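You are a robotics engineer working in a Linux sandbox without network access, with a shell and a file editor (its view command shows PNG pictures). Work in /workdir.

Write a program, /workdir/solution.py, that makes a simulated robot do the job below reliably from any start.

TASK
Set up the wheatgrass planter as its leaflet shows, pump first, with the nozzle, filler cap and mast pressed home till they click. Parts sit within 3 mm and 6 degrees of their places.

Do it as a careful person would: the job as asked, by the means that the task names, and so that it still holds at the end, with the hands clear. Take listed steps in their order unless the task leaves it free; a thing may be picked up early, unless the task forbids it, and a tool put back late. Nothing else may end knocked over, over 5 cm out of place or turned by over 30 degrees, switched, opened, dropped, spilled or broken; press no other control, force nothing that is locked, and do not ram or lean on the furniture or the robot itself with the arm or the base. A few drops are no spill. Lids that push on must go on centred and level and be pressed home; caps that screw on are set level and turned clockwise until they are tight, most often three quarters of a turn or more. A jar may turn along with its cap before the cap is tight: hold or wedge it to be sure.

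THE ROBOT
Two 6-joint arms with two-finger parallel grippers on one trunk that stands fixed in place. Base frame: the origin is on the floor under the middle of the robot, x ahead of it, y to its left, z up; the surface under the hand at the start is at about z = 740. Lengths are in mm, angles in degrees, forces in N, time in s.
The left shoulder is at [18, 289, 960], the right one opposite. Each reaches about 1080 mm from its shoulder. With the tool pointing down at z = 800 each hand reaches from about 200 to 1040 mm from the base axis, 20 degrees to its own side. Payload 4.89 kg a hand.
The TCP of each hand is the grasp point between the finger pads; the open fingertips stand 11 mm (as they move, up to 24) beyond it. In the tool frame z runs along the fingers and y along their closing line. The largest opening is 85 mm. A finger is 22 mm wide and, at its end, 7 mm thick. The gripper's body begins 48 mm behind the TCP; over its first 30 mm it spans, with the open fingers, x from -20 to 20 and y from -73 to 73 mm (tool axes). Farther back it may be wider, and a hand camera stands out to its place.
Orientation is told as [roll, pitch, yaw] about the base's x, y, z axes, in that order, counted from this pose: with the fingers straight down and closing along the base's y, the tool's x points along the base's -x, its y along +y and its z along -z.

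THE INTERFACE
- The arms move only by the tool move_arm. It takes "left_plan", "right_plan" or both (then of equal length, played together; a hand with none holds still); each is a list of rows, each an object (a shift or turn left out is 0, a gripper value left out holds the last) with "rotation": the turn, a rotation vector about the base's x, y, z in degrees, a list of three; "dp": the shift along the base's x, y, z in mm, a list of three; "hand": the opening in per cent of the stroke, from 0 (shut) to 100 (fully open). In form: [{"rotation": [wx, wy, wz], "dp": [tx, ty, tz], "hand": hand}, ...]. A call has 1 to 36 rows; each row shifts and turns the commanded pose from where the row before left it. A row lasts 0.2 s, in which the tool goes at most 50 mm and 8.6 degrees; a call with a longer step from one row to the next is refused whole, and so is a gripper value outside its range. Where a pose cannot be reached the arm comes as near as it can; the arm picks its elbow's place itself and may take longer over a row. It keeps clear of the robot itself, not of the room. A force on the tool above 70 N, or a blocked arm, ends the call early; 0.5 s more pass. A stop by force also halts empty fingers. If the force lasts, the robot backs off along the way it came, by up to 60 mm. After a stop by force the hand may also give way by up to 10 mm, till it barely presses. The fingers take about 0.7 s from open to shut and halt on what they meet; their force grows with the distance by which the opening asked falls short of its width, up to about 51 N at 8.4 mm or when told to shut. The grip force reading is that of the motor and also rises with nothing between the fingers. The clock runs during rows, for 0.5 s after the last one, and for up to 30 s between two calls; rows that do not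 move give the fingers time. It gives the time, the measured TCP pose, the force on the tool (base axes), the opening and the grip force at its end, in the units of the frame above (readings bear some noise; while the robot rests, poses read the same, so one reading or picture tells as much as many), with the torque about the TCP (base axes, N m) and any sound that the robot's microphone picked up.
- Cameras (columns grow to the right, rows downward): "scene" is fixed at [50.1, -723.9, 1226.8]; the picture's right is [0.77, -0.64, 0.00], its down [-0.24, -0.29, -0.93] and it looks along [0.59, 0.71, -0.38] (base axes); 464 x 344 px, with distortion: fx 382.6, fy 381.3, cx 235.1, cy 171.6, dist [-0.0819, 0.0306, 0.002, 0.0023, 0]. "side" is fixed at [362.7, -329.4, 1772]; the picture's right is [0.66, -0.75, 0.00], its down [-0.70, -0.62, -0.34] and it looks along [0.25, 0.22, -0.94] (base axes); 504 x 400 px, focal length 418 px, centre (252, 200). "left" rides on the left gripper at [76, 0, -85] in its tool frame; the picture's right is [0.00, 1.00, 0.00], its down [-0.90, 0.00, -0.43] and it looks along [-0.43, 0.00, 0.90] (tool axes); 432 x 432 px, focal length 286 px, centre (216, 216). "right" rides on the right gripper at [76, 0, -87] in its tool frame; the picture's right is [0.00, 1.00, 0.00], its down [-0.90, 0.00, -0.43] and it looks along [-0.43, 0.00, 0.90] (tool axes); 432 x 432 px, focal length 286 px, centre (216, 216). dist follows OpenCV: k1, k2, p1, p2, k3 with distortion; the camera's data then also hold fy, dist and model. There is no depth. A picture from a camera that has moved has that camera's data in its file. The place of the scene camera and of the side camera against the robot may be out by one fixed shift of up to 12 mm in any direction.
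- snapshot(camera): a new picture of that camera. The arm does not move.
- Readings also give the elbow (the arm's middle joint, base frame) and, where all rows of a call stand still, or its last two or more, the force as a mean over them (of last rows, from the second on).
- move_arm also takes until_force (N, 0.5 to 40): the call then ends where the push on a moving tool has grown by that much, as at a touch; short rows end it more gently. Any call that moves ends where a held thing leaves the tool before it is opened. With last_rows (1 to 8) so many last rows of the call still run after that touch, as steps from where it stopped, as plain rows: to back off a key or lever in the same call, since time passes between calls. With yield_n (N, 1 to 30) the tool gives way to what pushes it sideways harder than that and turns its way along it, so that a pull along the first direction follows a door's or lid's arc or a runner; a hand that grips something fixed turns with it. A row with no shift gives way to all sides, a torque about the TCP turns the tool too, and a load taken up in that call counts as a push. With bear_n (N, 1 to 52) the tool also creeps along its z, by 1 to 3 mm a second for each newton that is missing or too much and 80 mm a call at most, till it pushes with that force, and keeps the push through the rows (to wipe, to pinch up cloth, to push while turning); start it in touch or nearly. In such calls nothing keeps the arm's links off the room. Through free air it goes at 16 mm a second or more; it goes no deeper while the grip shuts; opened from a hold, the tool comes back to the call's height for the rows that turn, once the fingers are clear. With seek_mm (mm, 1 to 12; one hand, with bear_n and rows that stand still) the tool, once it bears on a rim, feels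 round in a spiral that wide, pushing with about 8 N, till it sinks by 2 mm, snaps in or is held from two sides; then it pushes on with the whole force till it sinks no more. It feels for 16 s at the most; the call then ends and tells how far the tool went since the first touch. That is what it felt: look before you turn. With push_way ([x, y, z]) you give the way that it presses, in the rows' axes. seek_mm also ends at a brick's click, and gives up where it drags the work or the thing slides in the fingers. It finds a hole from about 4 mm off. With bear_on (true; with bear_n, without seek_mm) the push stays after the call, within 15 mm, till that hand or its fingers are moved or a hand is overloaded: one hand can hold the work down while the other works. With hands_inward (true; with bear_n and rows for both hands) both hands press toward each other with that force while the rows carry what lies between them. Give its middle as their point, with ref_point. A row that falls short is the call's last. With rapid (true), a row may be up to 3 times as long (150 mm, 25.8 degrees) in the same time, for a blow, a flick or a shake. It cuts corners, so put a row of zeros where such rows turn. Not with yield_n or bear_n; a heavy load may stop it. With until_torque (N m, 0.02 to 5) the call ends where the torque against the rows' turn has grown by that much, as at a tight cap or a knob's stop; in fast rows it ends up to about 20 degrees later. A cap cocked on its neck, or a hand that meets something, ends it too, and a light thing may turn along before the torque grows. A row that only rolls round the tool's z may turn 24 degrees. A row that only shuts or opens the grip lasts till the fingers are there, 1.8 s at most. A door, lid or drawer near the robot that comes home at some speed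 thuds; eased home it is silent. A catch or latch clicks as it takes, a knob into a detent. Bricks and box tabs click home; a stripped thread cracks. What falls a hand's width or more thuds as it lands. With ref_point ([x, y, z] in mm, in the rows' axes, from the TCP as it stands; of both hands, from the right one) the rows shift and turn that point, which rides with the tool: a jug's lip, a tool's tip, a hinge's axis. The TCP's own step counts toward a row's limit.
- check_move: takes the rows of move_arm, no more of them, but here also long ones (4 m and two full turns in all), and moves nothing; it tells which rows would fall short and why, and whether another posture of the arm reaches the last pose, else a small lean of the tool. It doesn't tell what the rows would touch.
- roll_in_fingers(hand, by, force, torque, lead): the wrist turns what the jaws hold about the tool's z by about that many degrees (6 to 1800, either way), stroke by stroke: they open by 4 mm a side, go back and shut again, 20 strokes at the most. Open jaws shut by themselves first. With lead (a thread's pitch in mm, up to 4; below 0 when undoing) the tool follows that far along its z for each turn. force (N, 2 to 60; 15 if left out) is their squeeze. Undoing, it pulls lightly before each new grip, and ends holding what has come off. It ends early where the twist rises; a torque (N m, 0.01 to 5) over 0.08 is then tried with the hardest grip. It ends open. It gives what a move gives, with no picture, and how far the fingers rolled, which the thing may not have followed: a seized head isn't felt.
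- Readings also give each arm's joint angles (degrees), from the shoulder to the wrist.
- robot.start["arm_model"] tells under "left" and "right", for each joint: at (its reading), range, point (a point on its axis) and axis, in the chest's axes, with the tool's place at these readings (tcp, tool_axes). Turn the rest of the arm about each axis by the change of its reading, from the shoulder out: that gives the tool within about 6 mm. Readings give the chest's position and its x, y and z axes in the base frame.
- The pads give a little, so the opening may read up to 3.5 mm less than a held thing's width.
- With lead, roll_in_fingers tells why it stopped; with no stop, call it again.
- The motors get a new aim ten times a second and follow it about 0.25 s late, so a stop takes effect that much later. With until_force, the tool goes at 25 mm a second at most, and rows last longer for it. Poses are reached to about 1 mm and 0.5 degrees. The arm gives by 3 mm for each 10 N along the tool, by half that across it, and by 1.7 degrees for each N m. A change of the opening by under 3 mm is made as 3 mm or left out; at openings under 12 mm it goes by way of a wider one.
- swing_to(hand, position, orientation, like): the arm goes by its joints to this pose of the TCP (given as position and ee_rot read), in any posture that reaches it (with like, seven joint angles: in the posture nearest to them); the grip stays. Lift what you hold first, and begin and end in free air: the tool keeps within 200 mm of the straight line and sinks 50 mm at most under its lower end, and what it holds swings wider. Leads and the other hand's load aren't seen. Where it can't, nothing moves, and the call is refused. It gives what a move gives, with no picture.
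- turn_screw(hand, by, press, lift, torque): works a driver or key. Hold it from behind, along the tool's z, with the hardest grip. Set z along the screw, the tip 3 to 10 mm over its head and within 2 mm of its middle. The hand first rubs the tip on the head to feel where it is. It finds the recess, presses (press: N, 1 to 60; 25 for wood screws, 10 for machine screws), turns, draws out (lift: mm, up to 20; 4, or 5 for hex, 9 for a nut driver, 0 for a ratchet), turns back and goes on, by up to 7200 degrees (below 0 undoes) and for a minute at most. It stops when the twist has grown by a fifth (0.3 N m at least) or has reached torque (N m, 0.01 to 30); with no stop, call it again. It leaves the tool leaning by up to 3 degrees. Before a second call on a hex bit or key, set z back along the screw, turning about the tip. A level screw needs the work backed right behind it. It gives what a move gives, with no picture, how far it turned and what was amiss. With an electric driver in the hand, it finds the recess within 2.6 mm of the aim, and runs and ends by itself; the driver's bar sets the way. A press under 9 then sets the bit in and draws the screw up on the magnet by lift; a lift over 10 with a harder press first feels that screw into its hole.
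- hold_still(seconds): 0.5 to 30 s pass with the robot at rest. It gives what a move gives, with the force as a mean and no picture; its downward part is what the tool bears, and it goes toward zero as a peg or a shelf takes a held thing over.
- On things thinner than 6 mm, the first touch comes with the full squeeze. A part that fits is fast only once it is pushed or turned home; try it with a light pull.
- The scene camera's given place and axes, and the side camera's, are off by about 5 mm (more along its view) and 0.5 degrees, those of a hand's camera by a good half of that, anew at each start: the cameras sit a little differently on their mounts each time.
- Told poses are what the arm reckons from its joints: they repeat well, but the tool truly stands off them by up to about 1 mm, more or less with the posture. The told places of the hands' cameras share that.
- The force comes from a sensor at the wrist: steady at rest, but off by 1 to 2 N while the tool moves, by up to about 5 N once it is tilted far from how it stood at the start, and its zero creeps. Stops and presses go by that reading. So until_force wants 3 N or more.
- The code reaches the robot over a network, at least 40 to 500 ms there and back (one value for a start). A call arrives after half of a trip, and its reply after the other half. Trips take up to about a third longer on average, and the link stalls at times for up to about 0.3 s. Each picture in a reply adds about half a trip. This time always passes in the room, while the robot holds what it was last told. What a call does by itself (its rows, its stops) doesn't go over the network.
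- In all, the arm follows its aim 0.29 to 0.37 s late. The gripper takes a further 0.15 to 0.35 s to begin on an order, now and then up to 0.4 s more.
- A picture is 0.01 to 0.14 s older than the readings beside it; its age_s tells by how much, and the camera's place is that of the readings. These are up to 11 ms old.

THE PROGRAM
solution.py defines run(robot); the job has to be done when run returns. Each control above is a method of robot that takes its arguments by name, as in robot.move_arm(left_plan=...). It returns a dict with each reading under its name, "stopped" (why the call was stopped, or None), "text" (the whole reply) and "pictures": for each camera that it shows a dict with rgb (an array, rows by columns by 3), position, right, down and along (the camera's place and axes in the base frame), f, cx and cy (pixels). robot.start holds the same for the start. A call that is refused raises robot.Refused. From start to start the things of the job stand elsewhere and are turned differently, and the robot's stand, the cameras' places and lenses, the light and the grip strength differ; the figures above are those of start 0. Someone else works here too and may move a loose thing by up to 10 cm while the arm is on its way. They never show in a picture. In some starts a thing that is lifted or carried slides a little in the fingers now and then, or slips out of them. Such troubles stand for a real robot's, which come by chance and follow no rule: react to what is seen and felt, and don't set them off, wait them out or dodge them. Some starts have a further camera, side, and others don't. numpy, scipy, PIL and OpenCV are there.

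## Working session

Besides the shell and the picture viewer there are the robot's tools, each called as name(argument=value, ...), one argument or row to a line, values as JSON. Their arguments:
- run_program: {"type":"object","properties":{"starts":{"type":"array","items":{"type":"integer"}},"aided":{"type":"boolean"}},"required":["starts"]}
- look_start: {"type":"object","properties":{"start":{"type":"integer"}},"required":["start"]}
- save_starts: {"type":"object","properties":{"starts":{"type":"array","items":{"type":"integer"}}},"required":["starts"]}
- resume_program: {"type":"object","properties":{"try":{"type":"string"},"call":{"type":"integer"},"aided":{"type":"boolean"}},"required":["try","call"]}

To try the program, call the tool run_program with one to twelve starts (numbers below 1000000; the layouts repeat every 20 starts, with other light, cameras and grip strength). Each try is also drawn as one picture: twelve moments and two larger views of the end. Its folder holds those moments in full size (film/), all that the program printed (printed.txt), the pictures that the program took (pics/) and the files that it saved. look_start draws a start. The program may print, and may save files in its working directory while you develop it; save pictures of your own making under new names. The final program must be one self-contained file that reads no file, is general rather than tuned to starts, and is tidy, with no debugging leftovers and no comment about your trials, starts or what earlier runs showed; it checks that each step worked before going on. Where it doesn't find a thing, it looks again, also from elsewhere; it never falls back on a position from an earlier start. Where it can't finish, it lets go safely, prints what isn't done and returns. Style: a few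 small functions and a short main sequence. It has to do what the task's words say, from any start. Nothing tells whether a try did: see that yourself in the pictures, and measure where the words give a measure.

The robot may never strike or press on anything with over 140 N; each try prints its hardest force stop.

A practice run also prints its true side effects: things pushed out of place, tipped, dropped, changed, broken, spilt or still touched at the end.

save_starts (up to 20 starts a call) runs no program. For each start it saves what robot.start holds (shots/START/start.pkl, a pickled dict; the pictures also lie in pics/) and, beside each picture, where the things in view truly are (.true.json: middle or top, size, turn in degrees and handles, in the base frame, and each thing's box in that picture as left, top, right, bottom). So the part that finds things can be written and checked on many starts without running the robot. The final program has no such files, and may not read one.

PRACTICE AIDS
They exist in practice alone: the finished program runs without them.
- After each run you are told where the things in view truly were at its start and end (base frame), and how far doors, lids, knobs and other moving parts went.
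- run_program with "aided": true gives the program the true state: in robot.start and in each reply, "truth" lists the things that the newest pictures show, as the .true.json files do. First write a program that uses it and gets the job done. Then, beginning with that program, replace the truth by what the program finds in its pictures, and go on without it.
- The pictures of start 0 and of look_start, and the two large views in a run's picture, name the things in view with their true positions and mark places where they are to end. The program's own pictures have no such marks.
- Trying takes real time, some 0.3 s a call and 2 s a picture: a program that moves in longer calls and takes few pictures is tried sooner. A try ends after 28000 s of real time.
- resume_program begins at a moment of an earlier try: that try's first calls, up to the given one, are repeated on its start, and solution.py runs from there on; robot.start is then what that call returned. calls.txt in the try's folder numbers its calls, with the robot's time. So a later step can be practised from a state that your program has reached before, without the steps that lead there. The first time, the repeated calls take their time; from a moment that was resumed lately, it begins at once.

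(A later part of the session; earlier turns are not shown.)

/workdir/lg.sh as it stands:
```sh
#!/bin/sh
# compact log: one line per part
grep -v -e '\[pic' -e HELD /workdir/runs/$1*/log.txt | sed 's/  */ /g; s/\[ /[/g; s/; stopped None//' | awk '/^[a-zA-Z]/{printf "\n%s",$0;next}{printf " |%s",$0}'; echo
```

```bash
cd /workdir && sed -n 260,620p src/d_job.py && cat src/z_dev.py
```

```text
        """Pictures to search, each set with its area: around a place, and then the whole table."""
        if near is not None:
            yield self.look_around(near), around(near, 160)
        for again in (True, False):
            arms = sorted(self.arms, key=lambda arm: arm is not self.arm)
            yield [view for arm in arms for view in self.sweep(arm, again)], TABLE

    def find(self, name, near=None):
        """Looks for a missing part, and for those near it that are no longer as they stood."""
        room = self.room
        for views, area in self.lookouts(near):
            for other in [part for part in room.loose if near is not None and apart(part.at, near) < 110]:
                if score(other.shape, other.at, views) < .3:
                    room.loose.remove(other)
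                    room.loose.append(room.spot(other.name, around(other.at, 110), views) or other)
            part = room.spot(name, area, views)
            if part:
                room.loose.append(part)
                return part
            if near is not None:
                room.ghosts.append(Part(name, near))
        raise Trouble(f'the {name} is not to be seen')

    def refind(self, part, view):
        """Updates a part's pose from a close picture; tells whether it is there."""
        bases = stances(part.name, part.points()[:, 2].min(), fallen=bool(part.views))
        centre = pose(apply(part.at, part.kind.spots[0][0])) if not part.upright else part.at
        hits = search(part.name, bases, around(centre, 14), part.views + [view])
        there = bool(hits) and hits[0][0] > .45 and score(Part(part.name, hits[0][1]).shape, hits[0][1], [view]) > .25
        note(f'  {part.name} close', [(round(v, 2), (at - part.at)[:2, 3].round(1), round(tilt_of(at))) for v, at in hits])
        if there:
            part.at = hits[0][1]
        return there

    def sight_planter(self, views, may_search=True):
        """Updates the planter's pose; if it is not where it stood, it is looked for."""
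        room = self.room
        shape = np.vstack([RIM, placed(DECK_TOP, pose(UP * 62))]) if room.decked else RIM
        views = [view.without([part.under(room.tank) for part in room.fitted[3:]] + self.carried(view.hand))
                 for view in views]
        tries = [room.tank]
        if not may_search:
            shifts = np.stack(np.meshgrid(np.arange(-120, 121, 6), np.arange(-120, 121, 6), [0.]), -1).reshape(-1, 3)
            for yaw in range(-32, 33, 4):
                turned = moved(room.tank, turn=(0, 0, yaw))
                tries.append(moved(turned, shifts[scores(placed(shape[::4], turned), shifts, views, 5).argmax()]))
        fits = [fit(shape, at, views, LEVEL, (4, 2, 1.2) if may_search else (8, 4, 2, 1.2)) for at in tries]
        value, at = max(((score(shape, at, views), at) for at in fits), key=lambda hit: hit[0])
        note(f'  planter {value:.2f}', (at - room.tank)[:2, 3].round(1), round(yaw_of(at), 1))
        if value > .35:
            room.tank = at
        elif may_search:
            self.sight_planter(self.look_around(room.tank), False)
        else:
            raise Trouble('the planter is not to be seen')

    def sight_hole(self, name, view):
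        """Corrects the aim by a narrow hole's own edge, since the deck has play, and by the float's tip."""
        arm, views = self.arm, [view.without(self.carried(view.hand))]
        hole = fit(NARROW[name], self.room.tank, views, LEVEL[:2])
        note(f'  hole {score(NARROW[name], hole, views):.2f}', (hole - self.room.tank)[:2, 3].round(1))
        if score(NARROW[name], hole, views) > .5:
            self.room.tank = hole
        if name == 'float':
            tip = fit(STEM, arm.at @ arm.load.at, [view], LEVEL[:2])
            note(f'  tip {score(STEM, tip, [view]):.2f}', (tip - arm.at @ arm.load.at)[:2, 3].round(1))
            if score(STEM, tip, [view]) > .4:
                arm.load.at = np.linalg.inv(arm.at) @ tip

    def carried(self, hand):
        return [self.arm.load.under(hand)] if self.arm.load else []

    # ------------------------------------------------------------ picking

    def seatings(self, arm, load, seat):
        """The turns in which an arm can bring a load to its seat, each with the hand's pose there."""
        period = load.kind.period
        for yaw in range(0, 360, period) if period else yaw_of(load.at) + np.arange(0, 360, 15):
            at = self.room.tank @ pose(seat, yaw) @ np.linalg.inv(load.at)
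            if fit_to_place(load) and arm.reaches(at):
                yield yaw, at

    def options(self, part, arm, failed=()):
        """The ways in which an arm can take a part, cheapest first: cost, pose, width and opening."""
        options, obstacles = [], self.room.obstacles(part)
        for at, width in grasps(part):
            load = Part(part.name, np.linalg.inv(at) @ part.at)
            direct = any(self.seatings(arm, load, dict(STEPS)[part.name]))
            rest = pose() if direct else footing(load, width)
            if rest is not None and arm.reaches(at) and arm.reaches(moved(at, UP * 50)):
                cost = (tilt_of(at) / (25 if part.upright else 300) + abs(arm.winding(at)) / 2000
                        + .5 * (not direct) + tilt_of(rest) / 150
                        + 2 * any(close_to(at, other, 8, 25) for other in failed))
                if cost < min((option[0] for option in options), default=9) + .3:
                    options += [(cost + extra + 3 * self.room.risk(hand_boxes(width + spare), at, obstacles, 5),
                                 at, width, width + spare) for spare, extra in ((16, 0), (9, .2))]
        return sorted(options, key=lambda option: option[0])

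    def plan_grasp(self, part, failed):
        """Chooses the arm and gives the hand's pose and opening for the safest way to take a part."""
        arms = sorted(self.arms, key=lambda arm: arm.wrist(pose(part.at[:3, 3]))[1] - 60 * (arm is self.arm))
        for arm in arms:
            for cost, at, width, opening in self.options(part, arm, failed)[:24]:
                if self.use(arm).confirms(at):
                    note(f'  plan {cost:.2f} lean {tilt_of(at):.0f}')
                    return at, opening
        raise Trouble(f'the {part.name} is out of reach')

    def grip(self, part, at, width):
        """Comes down around a part and shuts the fingers on it; tells whether they hold it."""
        arm, start, opening = self.arm, self.arm.aim, self.arm.opening
        arm.move(moved(at, UP * (start[2, 3] - at[2, 3])))
        if not arm.lower(start[2, 3] - at[2, 3]) or arm.at[2, 3] < at[2, 3] + 1.5:
            arm.open_to(width - part.kind.squeeze)
            if arm.gripping and -4.5 < arm.opening - width < 3:
                held = np.linalg.inv(arm.at) @ part.at
                held[1, 3] -= (np.linalg.inv(arm.at) @ at)[1, 3]    # the fingers centre it
                arm.load = Part(part.name, held)
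                return True
            arm.open_to(opening)
        note('  grip failed', (arm.at - at)[:3, 3].round(1))
        arm.rise(start[2, 3])
        return False

    def pick(self, part):
        failed = []
        for _ in range(8):
            planned, opening = self.plan_grasp(part, failed)
            clearance = part.points()[:, 2].max() + 14 - sag(planned, opening, slice(1))
            try:
                self.travel(self.arm.drawn_in(moved(planned, UP * clearance)), opening)
            except Blocked:
                note('  blocked', self.arm.at[:3, 3].round())
                failed.append(planned)
                self.arm.rise(self.arm.at[2, 3] + 60)
                continue
            if self.refind(part, self.arm.look()):
                at, width = min(grasps(part), key=lambda way: apart(way[0], planned) + angle_between(way[0], planned))
                if not close_to(at, planned, 6, 15):
                    continue
                if self.grip(part, at, width):
                    self.room.take(part)
                    return
                failed.append(at)
            self.room.loose.remove(part)
            part = self.find(part.name, part.at)
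        raise Trouble(f'the {part.name} could not be taken')

    def set_aside(self):
        """Puts the load on a free place of the table, as upright as the hand can bring it; gives its pose."""
        arm, room, load, options = self.arm, self.room, self.arm.load, []
        rest, obstacles, opening = footing(load, arm.opening), room.obstacles(), arm.opening + 14
        for place in room.free_places(arm.at, arm.sign) if rest is not None else []:
            for yaw in range(0, 360, 30):
                part = Part(load.name, place @ pose(yaw=yaw) @ rest)
                at = part.at @ np.linalg.inv(load.at)
                if arm.reaches(moved(at, UP * 80)) and arm.reaches(at) and arm.reaches(pose(place[:3, 3] + UP * 120)):
                    cost = room.risk(hand_boxes(opening), at, obstacles, 12) + abs(arm.winding(at) - arm.winding(arm.at)) / 900
                    if tilt_of(rest) == 90:
                        cost += min((option[0] for option in self.options(part, arm)), default=9)
                    options.append((cost, at, part))
        for cost, at, part in sorted(options, key=lambda option: option[0])[:24]:
            if arm.confirms(at):
                note(f'  aside {cost:.2f}', part.at[:3, 3].round(), round(tilt_of(part.at)), round(tilt_of(at)))
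                self.travel(moved(at, UP * 25))
                arm.lower(27 if part.upright else 25, 4)
                arm.open_to(opening)
                arm.rise(at[2, 3] + 80)
                return part.at
        raise Trouble(f'there is no room to put the {load.name} down')

    # ------------------------------------------------------------ placing

    def plan_place(self, seat):
        """The load with that pose in the planter's frame which leaves most room for the hand, or None."""
        arm, room, obstacles = self.arm, self.room, self.room.obstacles()
        options = [(room.risk(hand_boxes(arm.opening + 8), at, obstacles, 3)
                    + abs(wrap(yaw_of(at) - yaw_of(room.tank))) / 500, yaw)
                   for yaw, at in self.seatings(arm, arm.load, seat)]
        return Part(arm.load.name, pose(seat, min(options)[1])) if options else None

    def regard_load(self, view):
        """Corrects the load's pose for a slide between the fingers."""
        arm = self.arm
        shape, at = TENON if arm.load.name == 'mast' else arm.load.kind.shape, arm.at @ arm.load.at
        seen = fit(shape, at, [view], LOOSE[2:3], (10, 3, 1.5))
        before, after = score(shape, at, [view]), score(shape, seen, [view])
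        note('  HELD', arm.load.at.round(3).tolist())
        note(f'  held {before:.2f} {after:.2f} {seen[2, 3] - at[2, 3]:.1f}')
        if abs(seen[2, 3] - at[2, 3]) > 2 and after > max(before + .15, .45):
            arm.load.at = np.linalg.inv(arm.at) @ seen

    def seat_pose(self, target, rise=0.):
        """The hand's pose with the load in its seat, or that far over it."""
        return moved(self.room.tank @ target.at @ np.linalg.inv(self.arm.load.at), UP * rise)

    def gap(self, target):
        return self.arm.at[2, 3] - self.seat_pose(target)[2, 3]

    def aim_at(self, target):
        """Brings the load over its seat, after a look at both."""
        arm, entry = self.arm, target.kind.entry
        rise = max(entry + 25, self.room.table + 190 - self.seat_pose(target)[2, 3])
        self.travel(arm.drawn_in(self.seat_pose(target, rise)))
        view = arm.look()
        self.regard_load(view)
        if target.name != 'hood':
            self.sight_planter([view])
        if target.name in NARROW:
            self.sight_hole(target.name, view)
        if apart(arm.at, self.seat_pose(target)) > 5:
            self.travel(self.seat_pose(target, entry + 25))

    def insert(self, target):
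        """Lowers the load into its seat by touch, trying around it if it catches; tells whether it is in."""
        arm, kind = self.arm, target.kind
        arm.clicked, inside = False, 12 if kind.clicks else min(kind.entry / 2, 10)
        for shift in PROBES:
            start = moved(self.seat_pose(target, kind.entry + 10), shift)
            arm.move(moved(start, UP * (arm.at[2, 3] - start[2, 3])), start)
            touched = arm.lower(kind.entry + 16)
            note('  touch', touched, (arm.at - self.seat_pose(target))[:3, 3].round(1))
            if not touched or self.gap(target) > kind.entry + 10:
                return False
            if self.gap(target) > (inside if kind.clicks else 2.5):
                arm.press(kind.nudge)
                note('  press', (arm.at - self.seat_pose(target))[:3, 3].round(1))
            if self.gap(target) > inside:
                self.regard_load(arm.look())
            if self.gap(target) <= inside:
                return True
            arm.rise(start[2, 3])
        return False

    def press_home(self, target):
        """Presses a part down with the shut fingertips; tells whether it has clicked or is down."""
        arm = self.arm
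        top = pose(apply(self.room.tank @ target.at, UP * (target.kind.height + fingertip(0))), yaw_of(arm.at))
        for force in (44, 52) if target.kind.clicks else (20,):
            arm.move(moved(top, UP * 45), moved(top, UP * 22), opening=0)
            arm.lower(26)
            arm.press(force)
            note('  top press', arm.clicked, (arm.at - top)[:3, 3].round(1))
            gap = arm.at[2, 3] - top[2, 3]
            arm.rise(max(self.room.table + 190, top[2, 3] + 45))
            if arm.clicked:
                break
        return arm.clicked or gap < 2

    def is_seated(self, target, views):
        shape, at = SEATED.get(target.name, target.kind.shape), self.room.tank @ target.at
        if target.name == 'pod':    # its brown is lost against the pot, but its seeds are not
            note('  seated', shows(views, apply(at, SEEDS), 'yellow').mean().round(2))
            return shows(views, apply(at, SEEDS), 'yellow').mean() > .1
        seen = fit(shape, at, views, LEVEL[:3 if target.kind.period else 2], (3, 1.5))
        note(f'  seated {score(shape, seen, views):.2f}', (seen - at)[:2, 3].round(1))
        return score(shape, seen, views) > .5 and close_to(seen, at, 4, 6)

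    def bring_in(self, target):
        """Gets the load into its seat, with a new look at the planter if need be; tells whether it is in."""
        for _ in range(2):
            with suppress(Blocked):
                self.aim_at(target)
                if self.insert(target):
                    return True
            self.arm.rise(self.arm.at[2, 3] + target.kind.entry + 25)
            self.sight_planter(self.look_around(self.room.tank), False)
        return False

    def leave(self, target):
        """Presses the load home if it is to click and lets go; tells whether it is seen in its seat."""
        arm, room, kind = self.arm, self.room, target.kind
        if kind.clicks:
            arm.press(35)
            note('  push', arm.clicked, (arm.at - self.seat_pose(target))[:3, 3].round(1))
        arm.open_to(arm.opening + 8)
        arm.rise(max(room.table + 190, (room.tank @ target.at)[2, 3] + kind.height + 55))
        if (kind.clicks or target.name == 'hood') and not (arm.clicked or self.press_home(target)):
            return False
        room.fitted.append(target)
        view = arm.look()
        if target.name not in ('mast', 'hood'):
            self.sight_planter([view])
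        if self.is_seated(target, [view]) or self.is_seated(target, self.look_around(room.tank @ target.at)):
            return True
        room.fitted.remove(target)
        return False

    def install(self, name, seat):
        room = self.room
        for _ in range(8):
            known = [part for part in room.loose if part.name == name]
            self.pick(min(known, key=lambda part: (not part.upright, part.at[1, 3])) if known else self.find(name))
            try:
                target = self.plan_place(seat)
                if target is None or not self.bring_in(target):
                    last = self.set_aside()
                elif self.leave(target):
                    return
                else:
                    last = room.tank @ target.at
            except Dropped as drop:
                note('  dropped at', drop.at[:3, 3].round())
                last = drop.at
            self.find(name, last)
        raise Trouble(f'the {name} could not be fitted')

    def review(self):
        """Looks the planter over from the front for parts that have left their seats since."""
        views = [self.look_at(apply(self.room.tank, UP * 90), 320, yaw, -20) for yaw in (-15, 15)]
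        self.sight_planter(views)
        return [part.name for part in self.room.fitted
                if part.name in ('dome', 'float', 'cap') and not self.is_seated(part, views)]

    def stand_clear(self, errors):
        """Puts down what the hand still holds and takes the arm away."""
        with suppress(*errors):
            if self.arm.load:
                self.set_aside()
        with suppress(*errors):
            if self.arm.load:
                self.arm.lower(self.arm.at[2, 3] - self.room.table)
                self.arm.open_to(self.arm.opening + 14)
            self.park(self.arm)


def run(robot):
    job, errors = Job(robot), (Trouble, robot.Refused)
    try:
        try:
            job.survey()
        except Trouble:
            job.survey(again=True)
        for name, seat in STEPS:
            note(name, seat)
            job.install(name, seat)
        note('review')
        astray = job.review()
        print(f'No longer seen in place: {", ".join(astray)}.' if astray else 'The planter is set up.')
    except errors as trouble:
        print(f'Stopped: {trouble}. Not fitted:', ', '.join(name for name, _ in STEPS[len(job.room.fitted):]))
    job.stand_clear(errors)


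# ---- development harness (not in the final file)
import json as _json, time as _time, traceback as _tb, builtins as _b
_run = run
_log = []
def print(*a):
    _log.append(' '.join(str(x) for x in a).replace('np.float64', '').replace('array', ''))
note = print
class _Spy:
    def __init__(s, robot):
        s.r, s.start, s.Refused, s.n, s.calls = robot, robot.start, robot.Refused, 0, []
    def __getattr__(s, name):
        def call(**kw):
            r = getattr(s.r, name)(**kw); s.n += 1
            keep = {k: v for k, v in r.items() if k not in ('pictures', 'text', 'chest axes', 'chest position') and 'elbow' not in k}
            s.calls.append(dict(n=s.n, name=name, log=len(_log), kw={k: (len(v) if 'plan' in k else v) for k, v in kw.items()},
                dp=[np.sum([r.get('dp', (0, 0, 0)) for r in v], 0).round(2) for k, v in kw.items() if 'plan' in k], **keep))
            if name == 'snapshot': _log.append('    [pic %d %s]' % (s.n, kw['camera']))
            if r.get('heard') or (r.get('stopped') and 'until_force' not in kw): _log.append('    [%d heard %s; stopped %s]' % (s.n, r.get('heard'), r.get('stopped')))
            return r
        return call
import pickle as _pk
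_views = []
_look = Arm.look
def _look2(self):
    v = _look(self); _views.append(dict(n=self.robot.n, side=self.side, hand=self.at, opening=self.opening, mount=self.mount, room=_pk.dumps([(p.name, p.at) for p in _job[0].room.parts()]), table=_job[0].room.table)); return v
Arm.look = _look2
_job = []
_init = Job.__init__
def _init2(self, robot):
    _init(self, robot); _job.append(self)
Job.__init__ = _init2
def run(robot):
    spy = _Spy(robot); t0 = _time.time()
    try:
        _run(spy)
    except Exception:
        _log.append(_tb.format_exc())
    _json.dump(spy.calls, open('calls.json', 'w'), default=lambda o: np.asarray(o).tolist())
    _pk.dump(dict(views=_views, mounts={a.side: a.mount for a in _job[0].arms}, clutter=_job[0].room.clutter, table=_job[0].room.table), open('views.pkl', 'wb'))
    open('log.txt', 'w').write('\n'.join(_log) + '\n')
    _b.print('\n'.join([l for l in _log if not l.startswith('    [pic')][-2:]), '| calls', spy.n, 'real %.0f s' % (_time.time() - t0))
DROP_TEST = False
class _Done(Exception):
    pass
def _drop_test(robot):
    job = Job(robot); job.survey(); room = job.room
    rng = np.random.default_rng(int(abs(robot.start['left_position'][0]) * 1000)); res = []
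    for name in rng.permutation(['pump', 'nozzle', 'pot', 'pod', 'dome', 'float', 'cap', 'pot', 'pod', 'dome']).tolist():
        state = []
        def plan_place(seat):
            arm = job.arm; load = arm.load
            if not state:
                state.append(1)
                arm.rise(arm.at[2, 3] + rng.uniform(25, 90))
                arm.open_to(arm.opening + 12)
                raise Dropped(load.under(arm.at))
            part = load.under(arm.at); arm.open_to(arm.opening + 10); arm.rise(arm.at[2, 3] + 90); room.loose.append(part)
            raise _Done
        job.plan_place = plan_place
        job.pick = lambda part: Job.pick(job, [p for p in room.loose if p.name == name][-1] if state else part)
        note(name, '(test)'); n0 = robot.n
        try:
            job.install(name, (0, 0, 0))
        except _Done:
            res.append(f'{name}:{robot.n - n0}')
        except (Trouble, robot.Refused) as e:
            note('  FAILED', e); res.append(f'{name}:FAIL')
            try:
                if job.arm.load: job.set_aside()
                job.arm.rise(room.table + 240)
            except (Trouble, robot.Refused) as e:
                note('  FAILED2', e); job.arm.open_to(85)
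    note('result', *res)
if DROP_TEST:
    _run = _drop_test
```

run_program(
  starts=[71,77,40,41,42,43],
)

```text
start 71: the program ran to its end; ended at 798 s after 343 calls; force stops 0; side effects: none; picture: runs/022_start71/film.png
truly, at the start (base frame, mm): black water pump middle [791.0, -96.0, 759.0], turned -34.0 degrees; teal planter deck middle [775.0, 188.0, 755.0], turned -89.0 degrees; black net pot middle [461.0, -36.0, 761.0], turned -18.0 degrees; brown seed pod middle [663.0, -205.0, 764.0], turned -40.0 degrees; clear dome middle [406.0, 140.0, 757.0], turned 167.0 degrees; black net pot middle [579.0, -52.0, 761.0], turned -16.0 degrees; brown seed pod middle [785.0, 1.0, 764.0], turned -101.0 degrees; clear dome middle [496.0, 170.0, 757.0], turned -156.0 degrees; black net pot middle [478.0, 57.0, 761.0], turned -119.0 degrees; brown seed pod middle [534.0, -140.0, 764.0], turned 113.0 degrees; clear dome middle [534.0, 441.0, 757.0], turned -19.0 degrees; black net pot middle [789.0, -168.0, 761.0], turned 172.0 degrees; brown seed pod middle [710.0, -48.0, 764.0], turned -84.0 degrees; clear dome middle [411.0, 294.0, 757.0], turned -25.0 degrees; red level float middle [549.0, -206.0, 767.0], turned -137.0 degrees; white lamp hood middle [805.0, 446.0, 750.0], turned 180.0 degrees
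truly, at the end (base frame, mm): black water pump middle [602.0, 151.0, 764.0], turned -90.0 degrees; teal planter deck middle [626.0, 151.0, 817.0], turned -90.0 degrees; black net pot middle [640.0, 182.0, 801.0], turned -18.0 degrees; brown seed pod middle [640.0, 54.0, 807.0], turned 58.0 degrees; clear dome middle [640.0, 54.0, 830.0], turned 167.0 degrees; black net pot middle [640.0, 119.0, 801.0], turned -66.0 degrees; brown seed pod middle [640.0, 247.0, 807.0], turned -101.0 degrees; clear dome middle [640.0, 119.0, 830.0], turned 159.0 degrees; black net pot middle [640.0, 247.0, 801.0], turned -120.0 degrees; brown seed pod middle [641.0, 119.0, 807.0], turned 152.0 degrees; clear dome middle [640.0, 246.0, 830.0], turned -154.0 degrees; black net pot middle [640.0, 54.0, 801.0], turned 160.0 degrees; brown seed pod middle [640.0, 182.0, 807.0], turned -64.0 degrees; clear dome middle [640.0, 182.0, 830.0], turned 20.0 degrees; red level float middle [595.0, 88.0, 799.0], turned -77.0 degrees; white lamp hood middle [661.0, 150.0, 920.0], turned -91.0 degrees
  seated 0.98 [1.9 0.6]
The planter is set up. | calls 343 real 1394 s

start 77: the program ran to its end; ended at 1581 s after 635 calls; force stops 0; side effects: none; picture: runs/022_start77/film.png
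truly, at the start (base frame, mm): black water pump middle [722.0, -171.0, 759.0], turned 73.0 degrees; teal planter deck middle [734.0, 66.0, 755.0], turned -92.0 degrees; black net pot middle [431.0, 215.0, 761.0], turned -2.0 degrees; brown seed pod middle [696.0, -226.0, 764.0], turned 101.0 degrees; clear dome middle [486.0, 293.0, 757.0], turned -89.0 degrees; black net pot middle [559.0, -298.0, 761.0], turned 173.0 degrees; brown seed pod middle [455.0, -188.0, 764.0], turned -8.0 degrees; clear dome middle [440.0, 61.0, 757.0], turned -104.0 degrees; black net pot middle [720.0, -320.0, 761.0], turned 157.0 degrees; brown seed pod middle [781.0, -158.0, 764.0], turned -71.0 degrees; clear dome middle [571.0, 297.0, 757.0], turned -113.0 degrees; black net pot middle [440.0, -97.0, 761.0], turned 14.0 degrees; brown seed pod middle [443.0, -30.0, 764.0], turned 82.0 degrees; clear dome middle [336.0, 339.0, 757.0], turned 162.0 degrees; red level float middle [381.0, -335.0, 767.0], turned -165.0 degrees; white lamp hood middle [763.0, 345.0, 750.0], turned -180.0 degrees
truly, at the end (base frame, mm): black water pump middle [551.0, 51.0, 764.0], turned 91.0 degrees; teal planter deck middle [575.0, 51.0, 817.0], turned -90.0 degrees; black net pot middle [588.0, 83.0, 801.0], turned -2.0 degrees; brown seed pod middle [588.0, -44.0, 807.0], turned 101.0 degrees; clear dome middle [588.0, 19.0, 830.0], turned -118.0 degrees; black net pot middle [588.0, 148.0, 801.0], turned 40.0 degrees; brown seed pod middle [588.0, 19.0, 807.0], turned -8.0 degrees; clear dome middle [587.0, -45.0, 830.0], turned -103.0 degrees; black net pot middle [588.0, -45.0, 801.0], turned -102.0 degrees; brown seed pod middle [587.0, 82.0, 807.0], turned -71.0 degrees; clear dome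 middle [587.0, 82.0, 830.0], turned -82.0 degrees; black net pot middle [588.0, 19.0, 801.0], turned -36.0 degrees; brown seed pod middle [588.0, 147.0, 807.0], turned 82.0 degrees; clear dome middle [587.0, 148.0, 830.0], turned 27.0 degrees; red level float middle [544.0, -13.0, 799.0], turned -171.0 degrees; white lamp hood middle [763.0, 345.0, 750.0], turned -180.0 degrees
  spot mast [((0.66), ([724., 251., 740.]), 0), ((0.39), ([663., -57., 822.]), 90)]
Stopped: the mast could not be taken. Not fitted: mast, hood | calls 635 real 3690 s

start 40: the program ran to its end; ended at 706 s after 321 calls; force stops 0; side effects: none; picture: runs/022_start40/film.png
truly, at the start (base frame, mm): black water pump middle [916.0, -300.0, 759.0], turned 27.0 degrees; teal planter deck middle [785.0, 3.0, 755.0], turned -89.0 degrees; black net pot middle [468.0, 34.0, 761.0], turned 0.0 degrees; brown seed pod middle [779.0, -173.0, 764.0], turned -129.0 degrees; clear dome middle [474.0, -30.0, 757.0], turned -103.0 degrees; black net pot middle [445.0, -251.0, 761.0], turned 84.0 degrees; brown seed pod middle [453.0, -172.0, 764.0], turned 107.0 degrees; clear dome middle [611.0, 272.0, 757.0], turned -12.0 degrees; black net pot middle [537.0, -279.0, 761.0], turned -142.0 degrees; brown seed pod middle [634.0, -190.0, 764.0], turned 69.0 degrees; clear dome middle [462.0, 144.0, 757.0], turned 100.0 degrees; black net pot middle [736.0, -244.0, 761.0], turned 17.0 degrees; brown seed pod middle [740.0, -310.0, 764.0], turned -84.0 degrees; clear dome middle [565.0, 199.0, 757.0], turned -98.0 degrees; red level float middle [677.0, -279.0, 767.0], turned -80.0 degrees; white lamp hood middle [794.0, 298.0, 750.0], turned -180.0 degrees
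truly, at the end (base frame, mm): black water pump middle [601.0, 1.0, 764.0], turned 90.0 degrees; teal planter deck middle [625.0, 1.0, 817.0], turned -90.0 degrees; black net pot middle [639.0, 96.0, 801.0], turned 59.0 degrees; brown seed pod middle [638.0, 32.0, 807.0], turned -131.0 degrees; clear dome middle [638.0, -96.0, 830.0], turned -104.0 degrees; black net pot middle [639.0, -32.0, 801.0], turned 85.0 degrees; brown seed pod middle [639.0, 97.0, 807.0], turned 107.0 degrees; clear dome middle [639.0, 96.0, 830.0], turned -138.0 degrees; black net pot middle [638.0, -96.0, 801.0], turned -142.0 degrees; brown seed pod middle [638.0, -32.0, 807.0], turned 160.0 degrees; clear dome middle [639.0, -33.0, 830.0], turned 70.0 degrees; black net pot middle [639.0, 32.0, 801.0], turned -43.0 degrees; brown seed pod middle [638.0, -96.0, 807.0], turned -84.0 degrees; clear dome middle [639.0, 32.0, 830.0], turned -44.0 degrees; red level float middle [594.0, -63.0, 799.0], turned -80.0 degrees; white lamp hood middle [661.0, 0.0, 920.0], turned -90.0 degrees
  seated 0.93 [ 1.8 -0.4]
The planter is set up. | calls 321 real 1248 s

start 41: the program ran to its end; ended at 671 s after 279 calls; force stops 0; side effects: none; picture: runs/022_start41/film.png
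truly, at the start (base frame, mm): black water pump middle [838.0, -164.0, 759.0], turned -122.0 degrees; teal planter deck middle [791.0, 48.0, 755.0], turned -96.0 degrees; black net pot middle [467.0, -3.0, 761.0], turned -3.0 degrees; brown seed pod middle [855.0, -240.0, 764.0], turned -101.0 degrees; clear dome middle [365.0, 220.0, 757.0], turned -108.0 degrees; black net pot middle [382.0, -26.0, 761.0], turned 130.0 degrees; brown seed pod middle [658.0, -186.0, 764.0], turned 69.0 degrees; clear dome middle [453.0, 86.0, 757.0], turned 86.0 degrees; black net pot middle [392.0, -263.0, 761.0], turned -45.0 degrees; brown seed pod middle [657.0, -273.0, 764.0], turned -47.0 degrees; clear dome middle [597.0, 283.0, 757.0], turned -65.0 degrees; black net pot middle [537.0, -248.0, 761.0], turned -44.0 degrees; brown seed pod middle [438.0, -169.0, 764.0], turned -90.0 degrees; clear dome middle [820.0, 237.0, 757.0], turned 111.0 degrees; red level float middle [581.0, -173.0, 767.0], turned 53.0 degrees; white lamp hood middle [870.0, 350.0, 750.0], turned -180.0 degrees
truly, at the end (base frame, mm): black water pump middle [602.0, 49.0, 764.0], turned -90.0 degrees; teal planter deck middle [624.0, 50.0, 817.0], turned -90.0 degrees; black net pot middle [638.0, 146.0, 801.0], turned -3.0 degrees; brown seed pod middle [638.0, 18.0, 807.0], turned -100.0 degrees; clear dome middle [638.0, 19.0, 830.0], turned -134.0 degrees; black net pot middle [639.0, 81.0, 801.0], turned 129.0 degrees; brown seed pod middle [639.0, 81.0, 807.0], turned 65.0 degrees; clear dome middle [638.0, -46.0, 830.0], turned 86.0 degrees; black net pot middle [638.0, -46.0, 801.0], turned -45.0 degrees; brown seed pod middle [639.0, -47.0, 807.0], turned 11.0 degrees; clear dome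 middle [703.0, 89.0, 761.0], turned 90.0 degrees; black net pot middle [638.0, 18.0, 801.0], turned -34.0 degrees; brown seed pod middle [638.0, 146.0, 807.0], turned -89.0 degrees; clear dome middle [639.0, 82.0, 830.0], turned 36.0 degrees; red level float middle [581.0, -173.0, 767.0], turned 53.0 degrees; white lamp hood middle [870.0, 350.0, 750.0], turned -180.0 degrees
  spot dome [((0.4), ([ 590., -364.,  760.]), 90), ((0.15), ([683.,  85., 830.]), 90)]
Stopped: the dome is not to be seen. Not fitted: dome, float, cap, mast, hood | calls 279 real 1121 s

start 42: the program ran to its end; ended at 1142 s after 521 calls; force stops 0; side effects: none; picture: runs/022_start42/film.png
truly, at the start (base frame, mm): black water pump middle [720.0, -200.0, 759.0], turned -148.0 degrees; teal planter deck middle [789.0, -19.0, 755.0], turned -91.0 degrees; black net pot middle [505.0, -151.0, 761.0], turned -74.0 degrees; brown seed pod middle [808.0, -200.0, 764.0], turned -28.0 degrees; clear dome middle [684.0, 309.0, 757.0], turned -46.0 degrees; black net pot middle [585.0, -207.0, 761.0], turned -92.0 degrees; brown seed pod middle [454.0, -213.0, 764.0], turned 112.0 degrees; clear dome middle [705.0, 200.0, 757.0], turned -99.0 degrees; black net pot middle [503.0, 35.0, 761.0], turned 166.0 degrees; brown seed pod middle [647.0, -215.0, 764.0], turned -130.0 degrees; clear dome middle [622.0, 216.0, 757.0], turned -67.0 degrees; black net pot middle [462.0, -42.0, 761.0], turned 88.0 degrees; brown seed pod middle [401.0, -194.0, 764.0], turned 6.0 degrees; clear dome middle [534.0, 253.0, 757.0], turned 24.0 degrees; red level float middle [573.0, -279.0, 767.0], turned -60.0 degrees; white lamp hood middle [870.0, 314.0, 750.0], turned 164.0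 degrees
truly, at the end (base frame, mm): black water pump middle [598.0, -3.0, 764.0], turned -90.0 degrees; teal planter deck middle [623.0, -2.0, 817.0], turned -90.0 degrees; black net pot middle [637.0, -34.0, 801.0], turned -75.0 degrees; brown seed pod middle [636.0, 30.0, 807.0], turned -28.0 degrees; clear dome middle [638.0, 93.0, 830.0], turned 178.0 degrees; black net pot middle [637.0, -99.0, 801.0], turned -131.0 degrees; brown seed pod middle [636.0, -33.0, 807.0], turned 121.0 degrees; clear dome middle [638.0, -98.0, 830.0], turned -108.0 degrees; black net pot middle [638.0, 93.0, 801.0], turned 167.0 degrees; brown seed pod middle [637.0, -99.0, 807.0], turned -68.0 degrees; clear dome middle [637.0, -33.0, 830.0], turned -42.0 degrees; black net pot middle [637.0, 30.0, 801.0], turned 69.0 degrees; brown seed pod middle [637.0, 93.0, 807.0], turned 7.0 degrees; clear dome middle [637.0, 31.0, 830.0], turned -20.0 degrees; red level float middle [590.0, -66.0, 799.0], turned -60.0 degrees; white lamp hood middle [658.0, -2.0, 920.0], turned -90.0 degrees
  seated 0.94 [ 1.7 -1. ]
The planter is set up. | calls 521 real 1829 s

start 43: the program ran to its end; ended at 719 s after 326 calls; force stops 0; side effects: none; picture: runs/022_start43/film.png
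truly, at the start (base frame, mm): black water pump middle [894.0, -188.0, 759.0], turned -82.0 degrees; teal planter deck middle [796.0, 75.0, 755.0], turned -95.0 degrees; black net pot middle [482.0, -113.0, 761.0], turned 103.0 degrees; brown seed pod middle [558.0, -185.0, 764.0], turned 12.0 degrees; clear dome middle [404.0, 217.0, 757.0], turned 5.0 degrees; black net pot middle [427.0, 10.0, 761.0], turned 165.0 degrees; brown seed pod middle [526.0, 39.0, 764.0], turned 146.0 degrees; clear dome middle [449.0, 414.0, 757.0], turned 162.0 degrees; black net pot middle [754.0, -122.0, 761.0], turned 116.0 degrees; brown seed pod middle [528.0, -47.0, 764.0], turned 146.0 degrees; clear dome middle [470.0, 246.0, 757.0], turned 20.0 degrees; black net pot middle [648.0, -175.0, 761.0], turned 169.0 degrees; brown seed pod middle [843.0, -138.0, 764.0], turned 147.0 degrees; clear dome middle [549.0, 343.0, 757.0], turned 28.0 degrees; red level float middle [571.0, -130.0, 767.0], turned 143.0 degrees; white lamp hood middle [805.0, 396.0, 750.0], turned 180.0 degrees
truly, at the end (base frame, mm): black water pump middle [601.0, 100.0, 764.0], turned -90.0 degrees; teal planter deck middle [626.0, 100.0, 817.0], turned -90.0 degrees; black net pot middle [640.0, 133.0, 801.0], turned 103.0 degrees; brown seed pod middle [638.0, 4.0, 807.0], turned -39.0 degrees; clear dome middle [639.0, 4.0, 830.0], turned 6.0 degrees; black net pot middle [641.0, 196.0, 801.0], turned 165.0 degrees; brown seed pod middle [640.0, 196.0, 807.0], turned 146.0 degrees; clear dome middle [641.0, 197.0, 830.0], turned 117.0 degrees; black net pot middle [639.0, 68.0, 801.0], turned 117.0 degrees; brown seed pod middle [640.0, 133.0, 807.0], turned 128.0 degrees; clear dome middle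 [639.0, 68.0, 830.0], turned 65.0 degrees; black net pot middle [639.0, 4.0, 801.0], turned 168.0 degrees; brown seed pod middle [639.0, 69.0, 807.0], turned 149.0 degrees; clear dome middle [640.0, 133.0, 830.0], turned -17.0 degrees; red level float middle [595.0, 36.0, 799.0], turned 143.0 degrees; white lamp hood middle [661.0, 100.0, 920.0], turned -90.0 degrees
  seated 0.98 [ 1.8 -0.2]
The planter is set up. | calls 326 real 1309 s
```

```bash
cd /workdir; cat odd.sh; W=2500 ./odd.sh 022_start77 022_start41 022_start42; grep -n "^mast" -A60 runs/022_start77/log.txt | head -90
```

```text
#!/bin/sh
# only the parts whose log shows something unusual
for r in "$@"; do echo "== $r"; ./lg.sh $r | grep -E 'spot|aside|failed|dropped|stopped|Stopped|seek|top press|touch False|Trace|Error|no click|close.*close' | sed 's/((/(/g; s/(\[/[/g; s/\])/]/g' | cut -c1-${W:-1100}; done
== 022_start77
pot (14, -32, 40) | plan 0.20 lean 0 | pot close [(0.88), [0.5, 0.7], 0)] | [107 heard thud; stopped stopped in row 14 (right hand): the held thing left the tool; the commanded pose is now the measured one] | dropped at [573. -136. 872.] | spot pot [(0.74), [660., -270., 752.], 72), (0.39), [620., 12., 822.], 72)] | plan 0.03 lean 0 | pot close [(0.88), [-0.6, -0.5], 0)] | held 0.65 0.63 -0.6 | planter 0.84 [-0.1 0.1] 0.0 | touch True [0.4 0.3 -0.1] | planter 0.79 [0.3 0.2] 0.2 | seated 1.00 [0.2 0.1]
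pot (14, 96, 40) | plan 2.17 lean 22 | pot close [(0.68), [-0. , 0.1], 72)] | aside 0.22 [360. -220. 740.] 0 50 | spot pot [(0.98), [358., -220., 740.], 0)] | plan 0.00 lean 0 | pot close [(0.94), [-0.4, 0.1], 0)] | held 0.67 0.68 -0.1 | planter 0.74 [-1. -0.7] 0.2 | touch True [0.2 0.5 -0.1] | planter 0.82 [0.2 0.4] 0.2 | seated 1.00 [0.4 0.5]
mast (69, 0, 27.5) | plan 0.00 lean 0 | mast close [(0.71), [-1. , -0.5], 0)] | [316 heard None; stopped stopped in row 6 (left hand): the held thing left the tool; the commanded pose is now the measured one] | dropped at [721. 246. 877.] | spot mast [(0.69), [582., 324., 747.], 90), (0.41), [642., -65., 817.], 90)] | plan 0.39 lean 40 | mast close [(0.71), [6.1, -3.8], 90)] | plan 0.46 lean 40 | mast close [(0.73), [-6.2, 3.5], 90)] | plan 0.39 lean 40 | mast close [(0.7), [-0.4, -0.3], 90)] | held 0.00 0.00 0.0 | planter 0.26 [1.9 0.4] 0.2 | planter 0.96 [1.6 0.6] -0.1 | touch True [-0.5 -0.3 19.5] | press [-0.4 -0.2 19.5] | held 0.00 0.00 0.0 | touch True [1.4 -0.1 52.2] | press [0.2 0.4 19.6] | held 0.00 0.00 0.0 | touch True [-0.7 -0.3 33.9] | press [-0.6 0. 19.8] | held 0.00 0.00 0.0 | touch True [0.6 0.3 35.1] | press [0.5 0.3 35.1] | held 0.00 0.00 0.0 | touch True [-0.7 0. 33. ] | press [-0.2 -0.1 19.6] | held 0.00 0.00 0.0 | touch True [-0.5 0.2 51.8] | press [-1.1 0.5 19.6] | held 0.00 0.00 0.0 | touch True [0.6 -0.2 50.9] | press [0.3 0.2 19.6] | held 0.00 0.00 0.0 | touch True [2. -0.7 51.5] | press [2.4 -0.5 38.1] | held 0.00 0.00 0.0 | touch True [-2.2 0.3 22.5] | press [-1.9 0.1 22.4] | held 0.00 0.00 0.0 | touch True [0.4 1.5 37.6] | press [0.3 1.4 37.6] | held 0.00 0.00 0.0 | touch True [-0.9 -1.5 37.7] | press [-0.8 -1.5 37.7] | held 0.00 0.00 0.0 | touch True [-1. 1.1 35.8] | press [-1.1 1.4 22.4] | held 0.00 0.00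 0.0 | touch True [0.3 -1.6 39. ] | press [0.3 -1.5 39. ] | held 0.00 0.00 0.0 | planter 0.92 [-0.8 0.8] 0.1 | held 0.00 0.00 0.0 | planter 0.25 [1.3 -0.6] 0.4 | planter 0.92 [0. -0.1] 0.1 | touch True [-0.5 -0.6 42.2] | press [-0.5 -0.5 42.2] | held 0.00 0.00 0.0 | touch True [0.9 -0.5 42. ] | press [0.9 -0.4 42. ] | held 0.00 0.00 0.0 | touch True [-1.3 -0. 27. ] | press [-1. 0.2 26.9] | held 0.00 0.00 0.0 | touch True [0.3 0.3 42.2] | press [0.4 0.8 42.4] | held 0.00 0.00 0.0 | touch True [-1. -0.8 40.9] | press [-1.1 -0.4 27.1] | held 0.00 0.00 0.0 | touch True [-0.6 0.5 39.8] | press [-0.5 0.3 27. ] | held 0.00 0.00 0.0 | touch True [0.5 -0.4 42.2] | press [0.3 -0.8 42.1] | held 0.00 0.00 0.0 | touch True [2.1 0.3 39.1] | press [1.4 0.2 26.8] | held 0.00 0.00 0.0 | touch True [-1.4 0.4 40.8] | press [-0.8 0.3 27.2] | held 0.00 0.00 0.0 | touch True [0.3 1.4 42.3] | press [0.2 1.4 42.3] | held 0.00 0.00 0.0 | touch True [-0.3 -1.3 41.5] | press [-1. -0.2 26.9] | held 0.00 0.00 0.0 | touch True [-1.4 0.4 27.2] | press [-1.1 
Stopped: the mast could not be taken. Not fitted: mast, hood
== 022_start41
dome (14, 96, 73) | plan 0.03 lean 0 | dome close [(0.84), [0.3, 0.6], 0)] | [231 heard thud; stopped stopped in row 13 (left hand): the held thing left the tool; the commanded pose is now the measured one] | dropped at [612. 238. 898.] | spot dome [(0.33), [694., 88., 760.], 90), (0.24), [699., 103., 809.], 0)] | spot dome [(0.36), [573., -375., 760.], 90), (0.15), [698., 80., 809.], 0)] | spot dome [(0.4), [590., -364., 760.], 90), (0.15), [683., 85., 830.], 90)]
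Stopped: the dome is not to be seen. Not fitted: dome, float, cap, mast, hood
== 022_start42
pump (-24, 0, 5) | plan 0.39 lean 0 | pump close [(0.87), [-0.7, -0.7], 0)] | held 0.67 0.75 -5.7 | planter 0.99 [-0.3 -0.9] 0.1 | touch True [0.3 0.9 5. ] | press [0.6 0.8 5. ] | held 0.00 0.08 -6.0 | touch True [0.8 0.5 4.9] | press [0.7 0.5 4.9] | held 0.00 0.11 -6.1 | touch True [-0.4 -0. 9.6] | press [-0.5 0.3 4.9] | held 0.00 0.09 -6.0 | touch True [-0.3 0.3 4.7] | press [0.1 0.3 4.7] | held 0.00 0.07 -6.0 | touch True [-0.5 -0. 9.6] | press [-0.4 0.3 4.9] | held 0.00 0.09 -6.4 | touch True [-0.4 0.2 9.5] | press [-0. -0. 4.9] | held 0.00 0.12 -6.6 | touch True [-0.1 -0. 9.3] | press [0.2 -0. 4.4] | held 0.00 0.08 -6.3 | touch True [1.3 -0.1 9.1] | press [1. 0.1 4.5] | held 0.03 0.05 -5.8 | touch True [-1.1 -0.9 10.1] | press [-0.9 -0.5 4.6] | held 0.00 0.12 -6.5 | touch True [0.6 0.8 9.4] | press [0.7 0.6 4.4] | held 0.00 0.08 -6.4 | touch True [-1.2 -0.6 9.1] | press [-1.1 -0.7 4.4] | held 0.00 0.08 -6.0 | touch True [-0.9 0.5 8.9] | press [-0.8 0.8 3.9] | held 0.00 0.10 -6.1 | touch True [-0.2 -0.9 4.4] | press [0.2 -1. 4.4] | held 0.00 0.13 -6.1 | planter 0.88 [-1.5 -1.6] 0.1 | held 0.69 0.80 -5.9 | planter 1.00 [-0.1 0.4] 0.1 | touch True [0.3 0. 9.1] | press [0.2 0.2 4.2] | held 0.03 0.13 -5.6 | touch True [0.3 -0.2 9.2] | press [0.4 -0.1 4.1] | held 0.00 0.10 -5.7 | touch True [-0. -0.5 8.9] | press [0.2 -0.1 4.4] | held 0.00 0.08 -6.1 | touch True [-0. 0. 4.1] | press [-0.2 0.1 4.2] | held 0.00 0.12 -5.6 | touch True [-0.3 -0.4 9.1] | press [-0.3 -0.3 4. ] | held 0.00 0.14 -5.4 | touch True [-0.9 -0.2 9.8] | press [-0. -0.3 4. ] | held 0.00 0.09 -6.1 | touch True [-0.3 -0.5 4.1] | press [-0.1 -0.5 4. ] | held 0.00 0.10 -5.5 | touch True [0.8 -0.3 4. ] | press [0.8 -0.1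 4. ] | held 0.00 0.11 -5.9 | touch True [-1. -0.3 3.8] | press [-0.8 0. 3.8] | held 0.00 0.10 -5.5 | touch True [0.3 1.5 9.5] | press [0.7 0.8 9. ] | held 0.00 0.10 -5.8 | touch True [-0.9 -0.6 3.7] | press [-0.9 -0.8 3.8] | held 0.00 0.12 -5.7 | touch True [-0.9 0.7 8.5] | press [-0.8 0.6 3.8] | held 0.00 0.13 -6.2 | touch True [0.6 -0.4 3.9] | press [0.6 -0.2 3.8] | held 0.00 0.09 -6.1 | planter 0.90 [-1.5 -1.4] 0.0 | aside 0.00 [360. 116. 740.] 0 0 | spot pump [(0.86), [359., 115., 740.], 0)] | plan 0.00 lean 0 | pump close [(0.86), [0.5, 0.1], 0)] | held 0.72 0.73 0.4 | planter 0.99 [0.9 1.2] -0.0 | touch True [0.3 -0.4 0. ] | planter 0.97 [-0. 0.1] -0.0 | seated 0.78 [-2.2 -0.5]
cap (-32, 64, 62) | plan 0.00 lean 0 | cap close [(0.88), [0.1, 0.5], 0)] | held 0.61 0.61 0.0 | planter 0.76 [0.3 0.7] -0.0 | hole 0.77 [2. -1.3] | touch True [0.1 -0.5 8.2] | push False [-0.3 1.1 -2.2] | [472 heard snap] | top press True [0.9 0.7 -1.1] | planter 0.96 [-2.1 0.8] 0.1 | seated 0.75 [1.1 -1.1]
hood (69, 0, 170) | plan 0.19 lean 0 | hood close [(0.77), [0.2, -0.7], 0)] | held 0.36 0.38 1.2 | touch True [0.7 -0. 0.1] | top press False [0.4 -0.9 0.2] | seated 1.00 [-0.6 0.3]
22:mast 0.74
23-hood 0.79
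24-pot 0.88 0.88 0.87 0.86
25-pod 0.98 0.95 0.95 0.89
26-dome 0.90 0.89 0.87 0.65
27-float 1.00
28-cap 0.95
29-nozzle 0.99
30-pump 0.89
31-pump (-24, 0, 5)
32-  plan 0.88 lean 0
33-    [pic 45 right]
34-  pump close [((0.75), ([-0.6,  0.2]), 0)]
35-    [pic 50 right]
36-  HELD [[-1.0, -0.002, 0.002, 0.014], [0.002, -1.0, -0.002, 0.061], [0.002, -0.002, 1.0, -35.084], [0.0, 0.0, 0.0, 1.0]]
37-  held 0.78 0.78 0.1
38-  planter 1.00 [-0.5 -0.2] 0.0
39-  touch True [ 0.8  0.  -0.1]
40-    [pic 55 right]
41-  planter 0.86 [-0.   0.1] 0.1
42-  seated 0.86 [-2.1  0. ]
43-nozzle (-24, 0, 33)
44-  plan 0.03 lean 0
45-    [pic 58 right]
46-  nozzle close [((1.0), ([-0.5,  0.3]), 0)]
47-    [pic 63 right]
48-  HELD [[0.495, 0.869, 0.003, 0.109], [-0.869, 0.495, -0.005, 0.162], [-0.006, -0.0, 1.0, -31.286], [0.0, 0.0, 0.0, 1.0]]
49-  held 0.72 0.72 -1.1
50-  planter 0.99 [-0.1 -0.2] 0.0
51-  touch True [-1.1 -0.2  6. ]
52-    [66 heard snap; stopped None]
53-  push True [ 0.9  0.3 -6.9]
54-    [pic 71 right]
55-  planter 0.87 [-0.  -0.1] 0.0
56-  seated 0.94 [-0.5 -0.9]
57-deck (0, 0, 62)
58-  plan 0.02 lean 0
59-    [pic 75 left]
60-  deck close [((0.92), ([0.7, 0. ]), 0)]
61-    [pic 80 left]
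62-  HELD [[1.0, -0.0, -0.002, 32.5], [0.0, 1.0, -0.002, 0.074], [0.002, 0.002, 1.0, -34.728], [0.0, 0.0, 0.0, 1.0]]
63-  held 0.82 0.85 -0.6
64-  planter 0.99 [1.2 1. ] 0.0
65-  touch True [ 0.5  0.5 -0. ]
66-    [pic 85 left]
67-  planter 0.88 [-0.1 -0.3] -0.1
68-  seated 0.79 [-0.4 -0.1]
69-pot (14, -96, 40)
70-  plan 0.19 lean 0
71-    [pic 90 right]
72-  pot close [((0.8), ([0.6, 0.6]), 0)]
73-    [pic 95 right]
74-  HELD [[-0.174, -0.985, 0.002, -0.021], [0.985, -0.174, -0.003, 0.203], [0.004, 0.001, 1.0, -58.987], [0.0, 0.0, 0.0, 1.0]]
75-  held 0.54 0.78 -3.1
76-  planter 0.78 [-1.5 -0.5] -0.0
77-  touch True [ 0.4 -0.2 -3.4]
78-    [pic 100 right]
79-  planter 0.80 [-0.  -0.1] 0.0
80-  seated 1.00 [-0.5 -0.3]
81-pot (14, -32, 40)
82-  plan 0.20 lean 0
--
258:mast (69, 0, 27.5)
259-  plan 0.00 lean 0
260-    [pic 312 left]
261-  mast close [((0.71), ([-1. , -0.5]), 0)]
262-    [316 heard None; stopped stopped in row 6 (left hand): the held thing left the tool; the commanded pose is now the measured one]
263-  dropped at [721. 246. 877.]
264-    [pic 318 left]
265-    [pic 320 left]
266-  spot mast [((0.69), ([582., 324., 747.]), 90), ((0.41), ([642., -65., 817.]), 90)]
267-  plan 0.39 lean 40
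268-    [pic 324 left]
269-  mast close [((0.71), ([ 6.1, -3.8]), 90)]
270-  plan 0.46 lean 40
271-    [pic 328 left]
272-  mast close [((0.73), ([-6.2,  3.5]), 90)]
273-  plan 0.39 lean 40
274-    [pic 332 left]
275-  mast close [((0.7), ([-0.4, -0.3]), 90)]
276-    [pic 338 left]
277-  HELD [[0.644, 0.001, 0.765, -48.897], [0.001, 1.0, -0.002, 0.173], [-0.765, 0.002, 0.644, -66.907], [0.0, 0.0, 0.0, 1.0]]
278-  held 0.00 0.00 0.0
279-  planter 0.26 [1.9 0.4] 0.2
280-    [pic 341 left]
281-    [pic 343 left]
282-  planter 0.96 [1.6 0.6] -0.1
283-  touch True [-0.5 -0.3 19.5]
284-  press [-0.4 -0.2 19.5]
285-    [pic 350 left]
```

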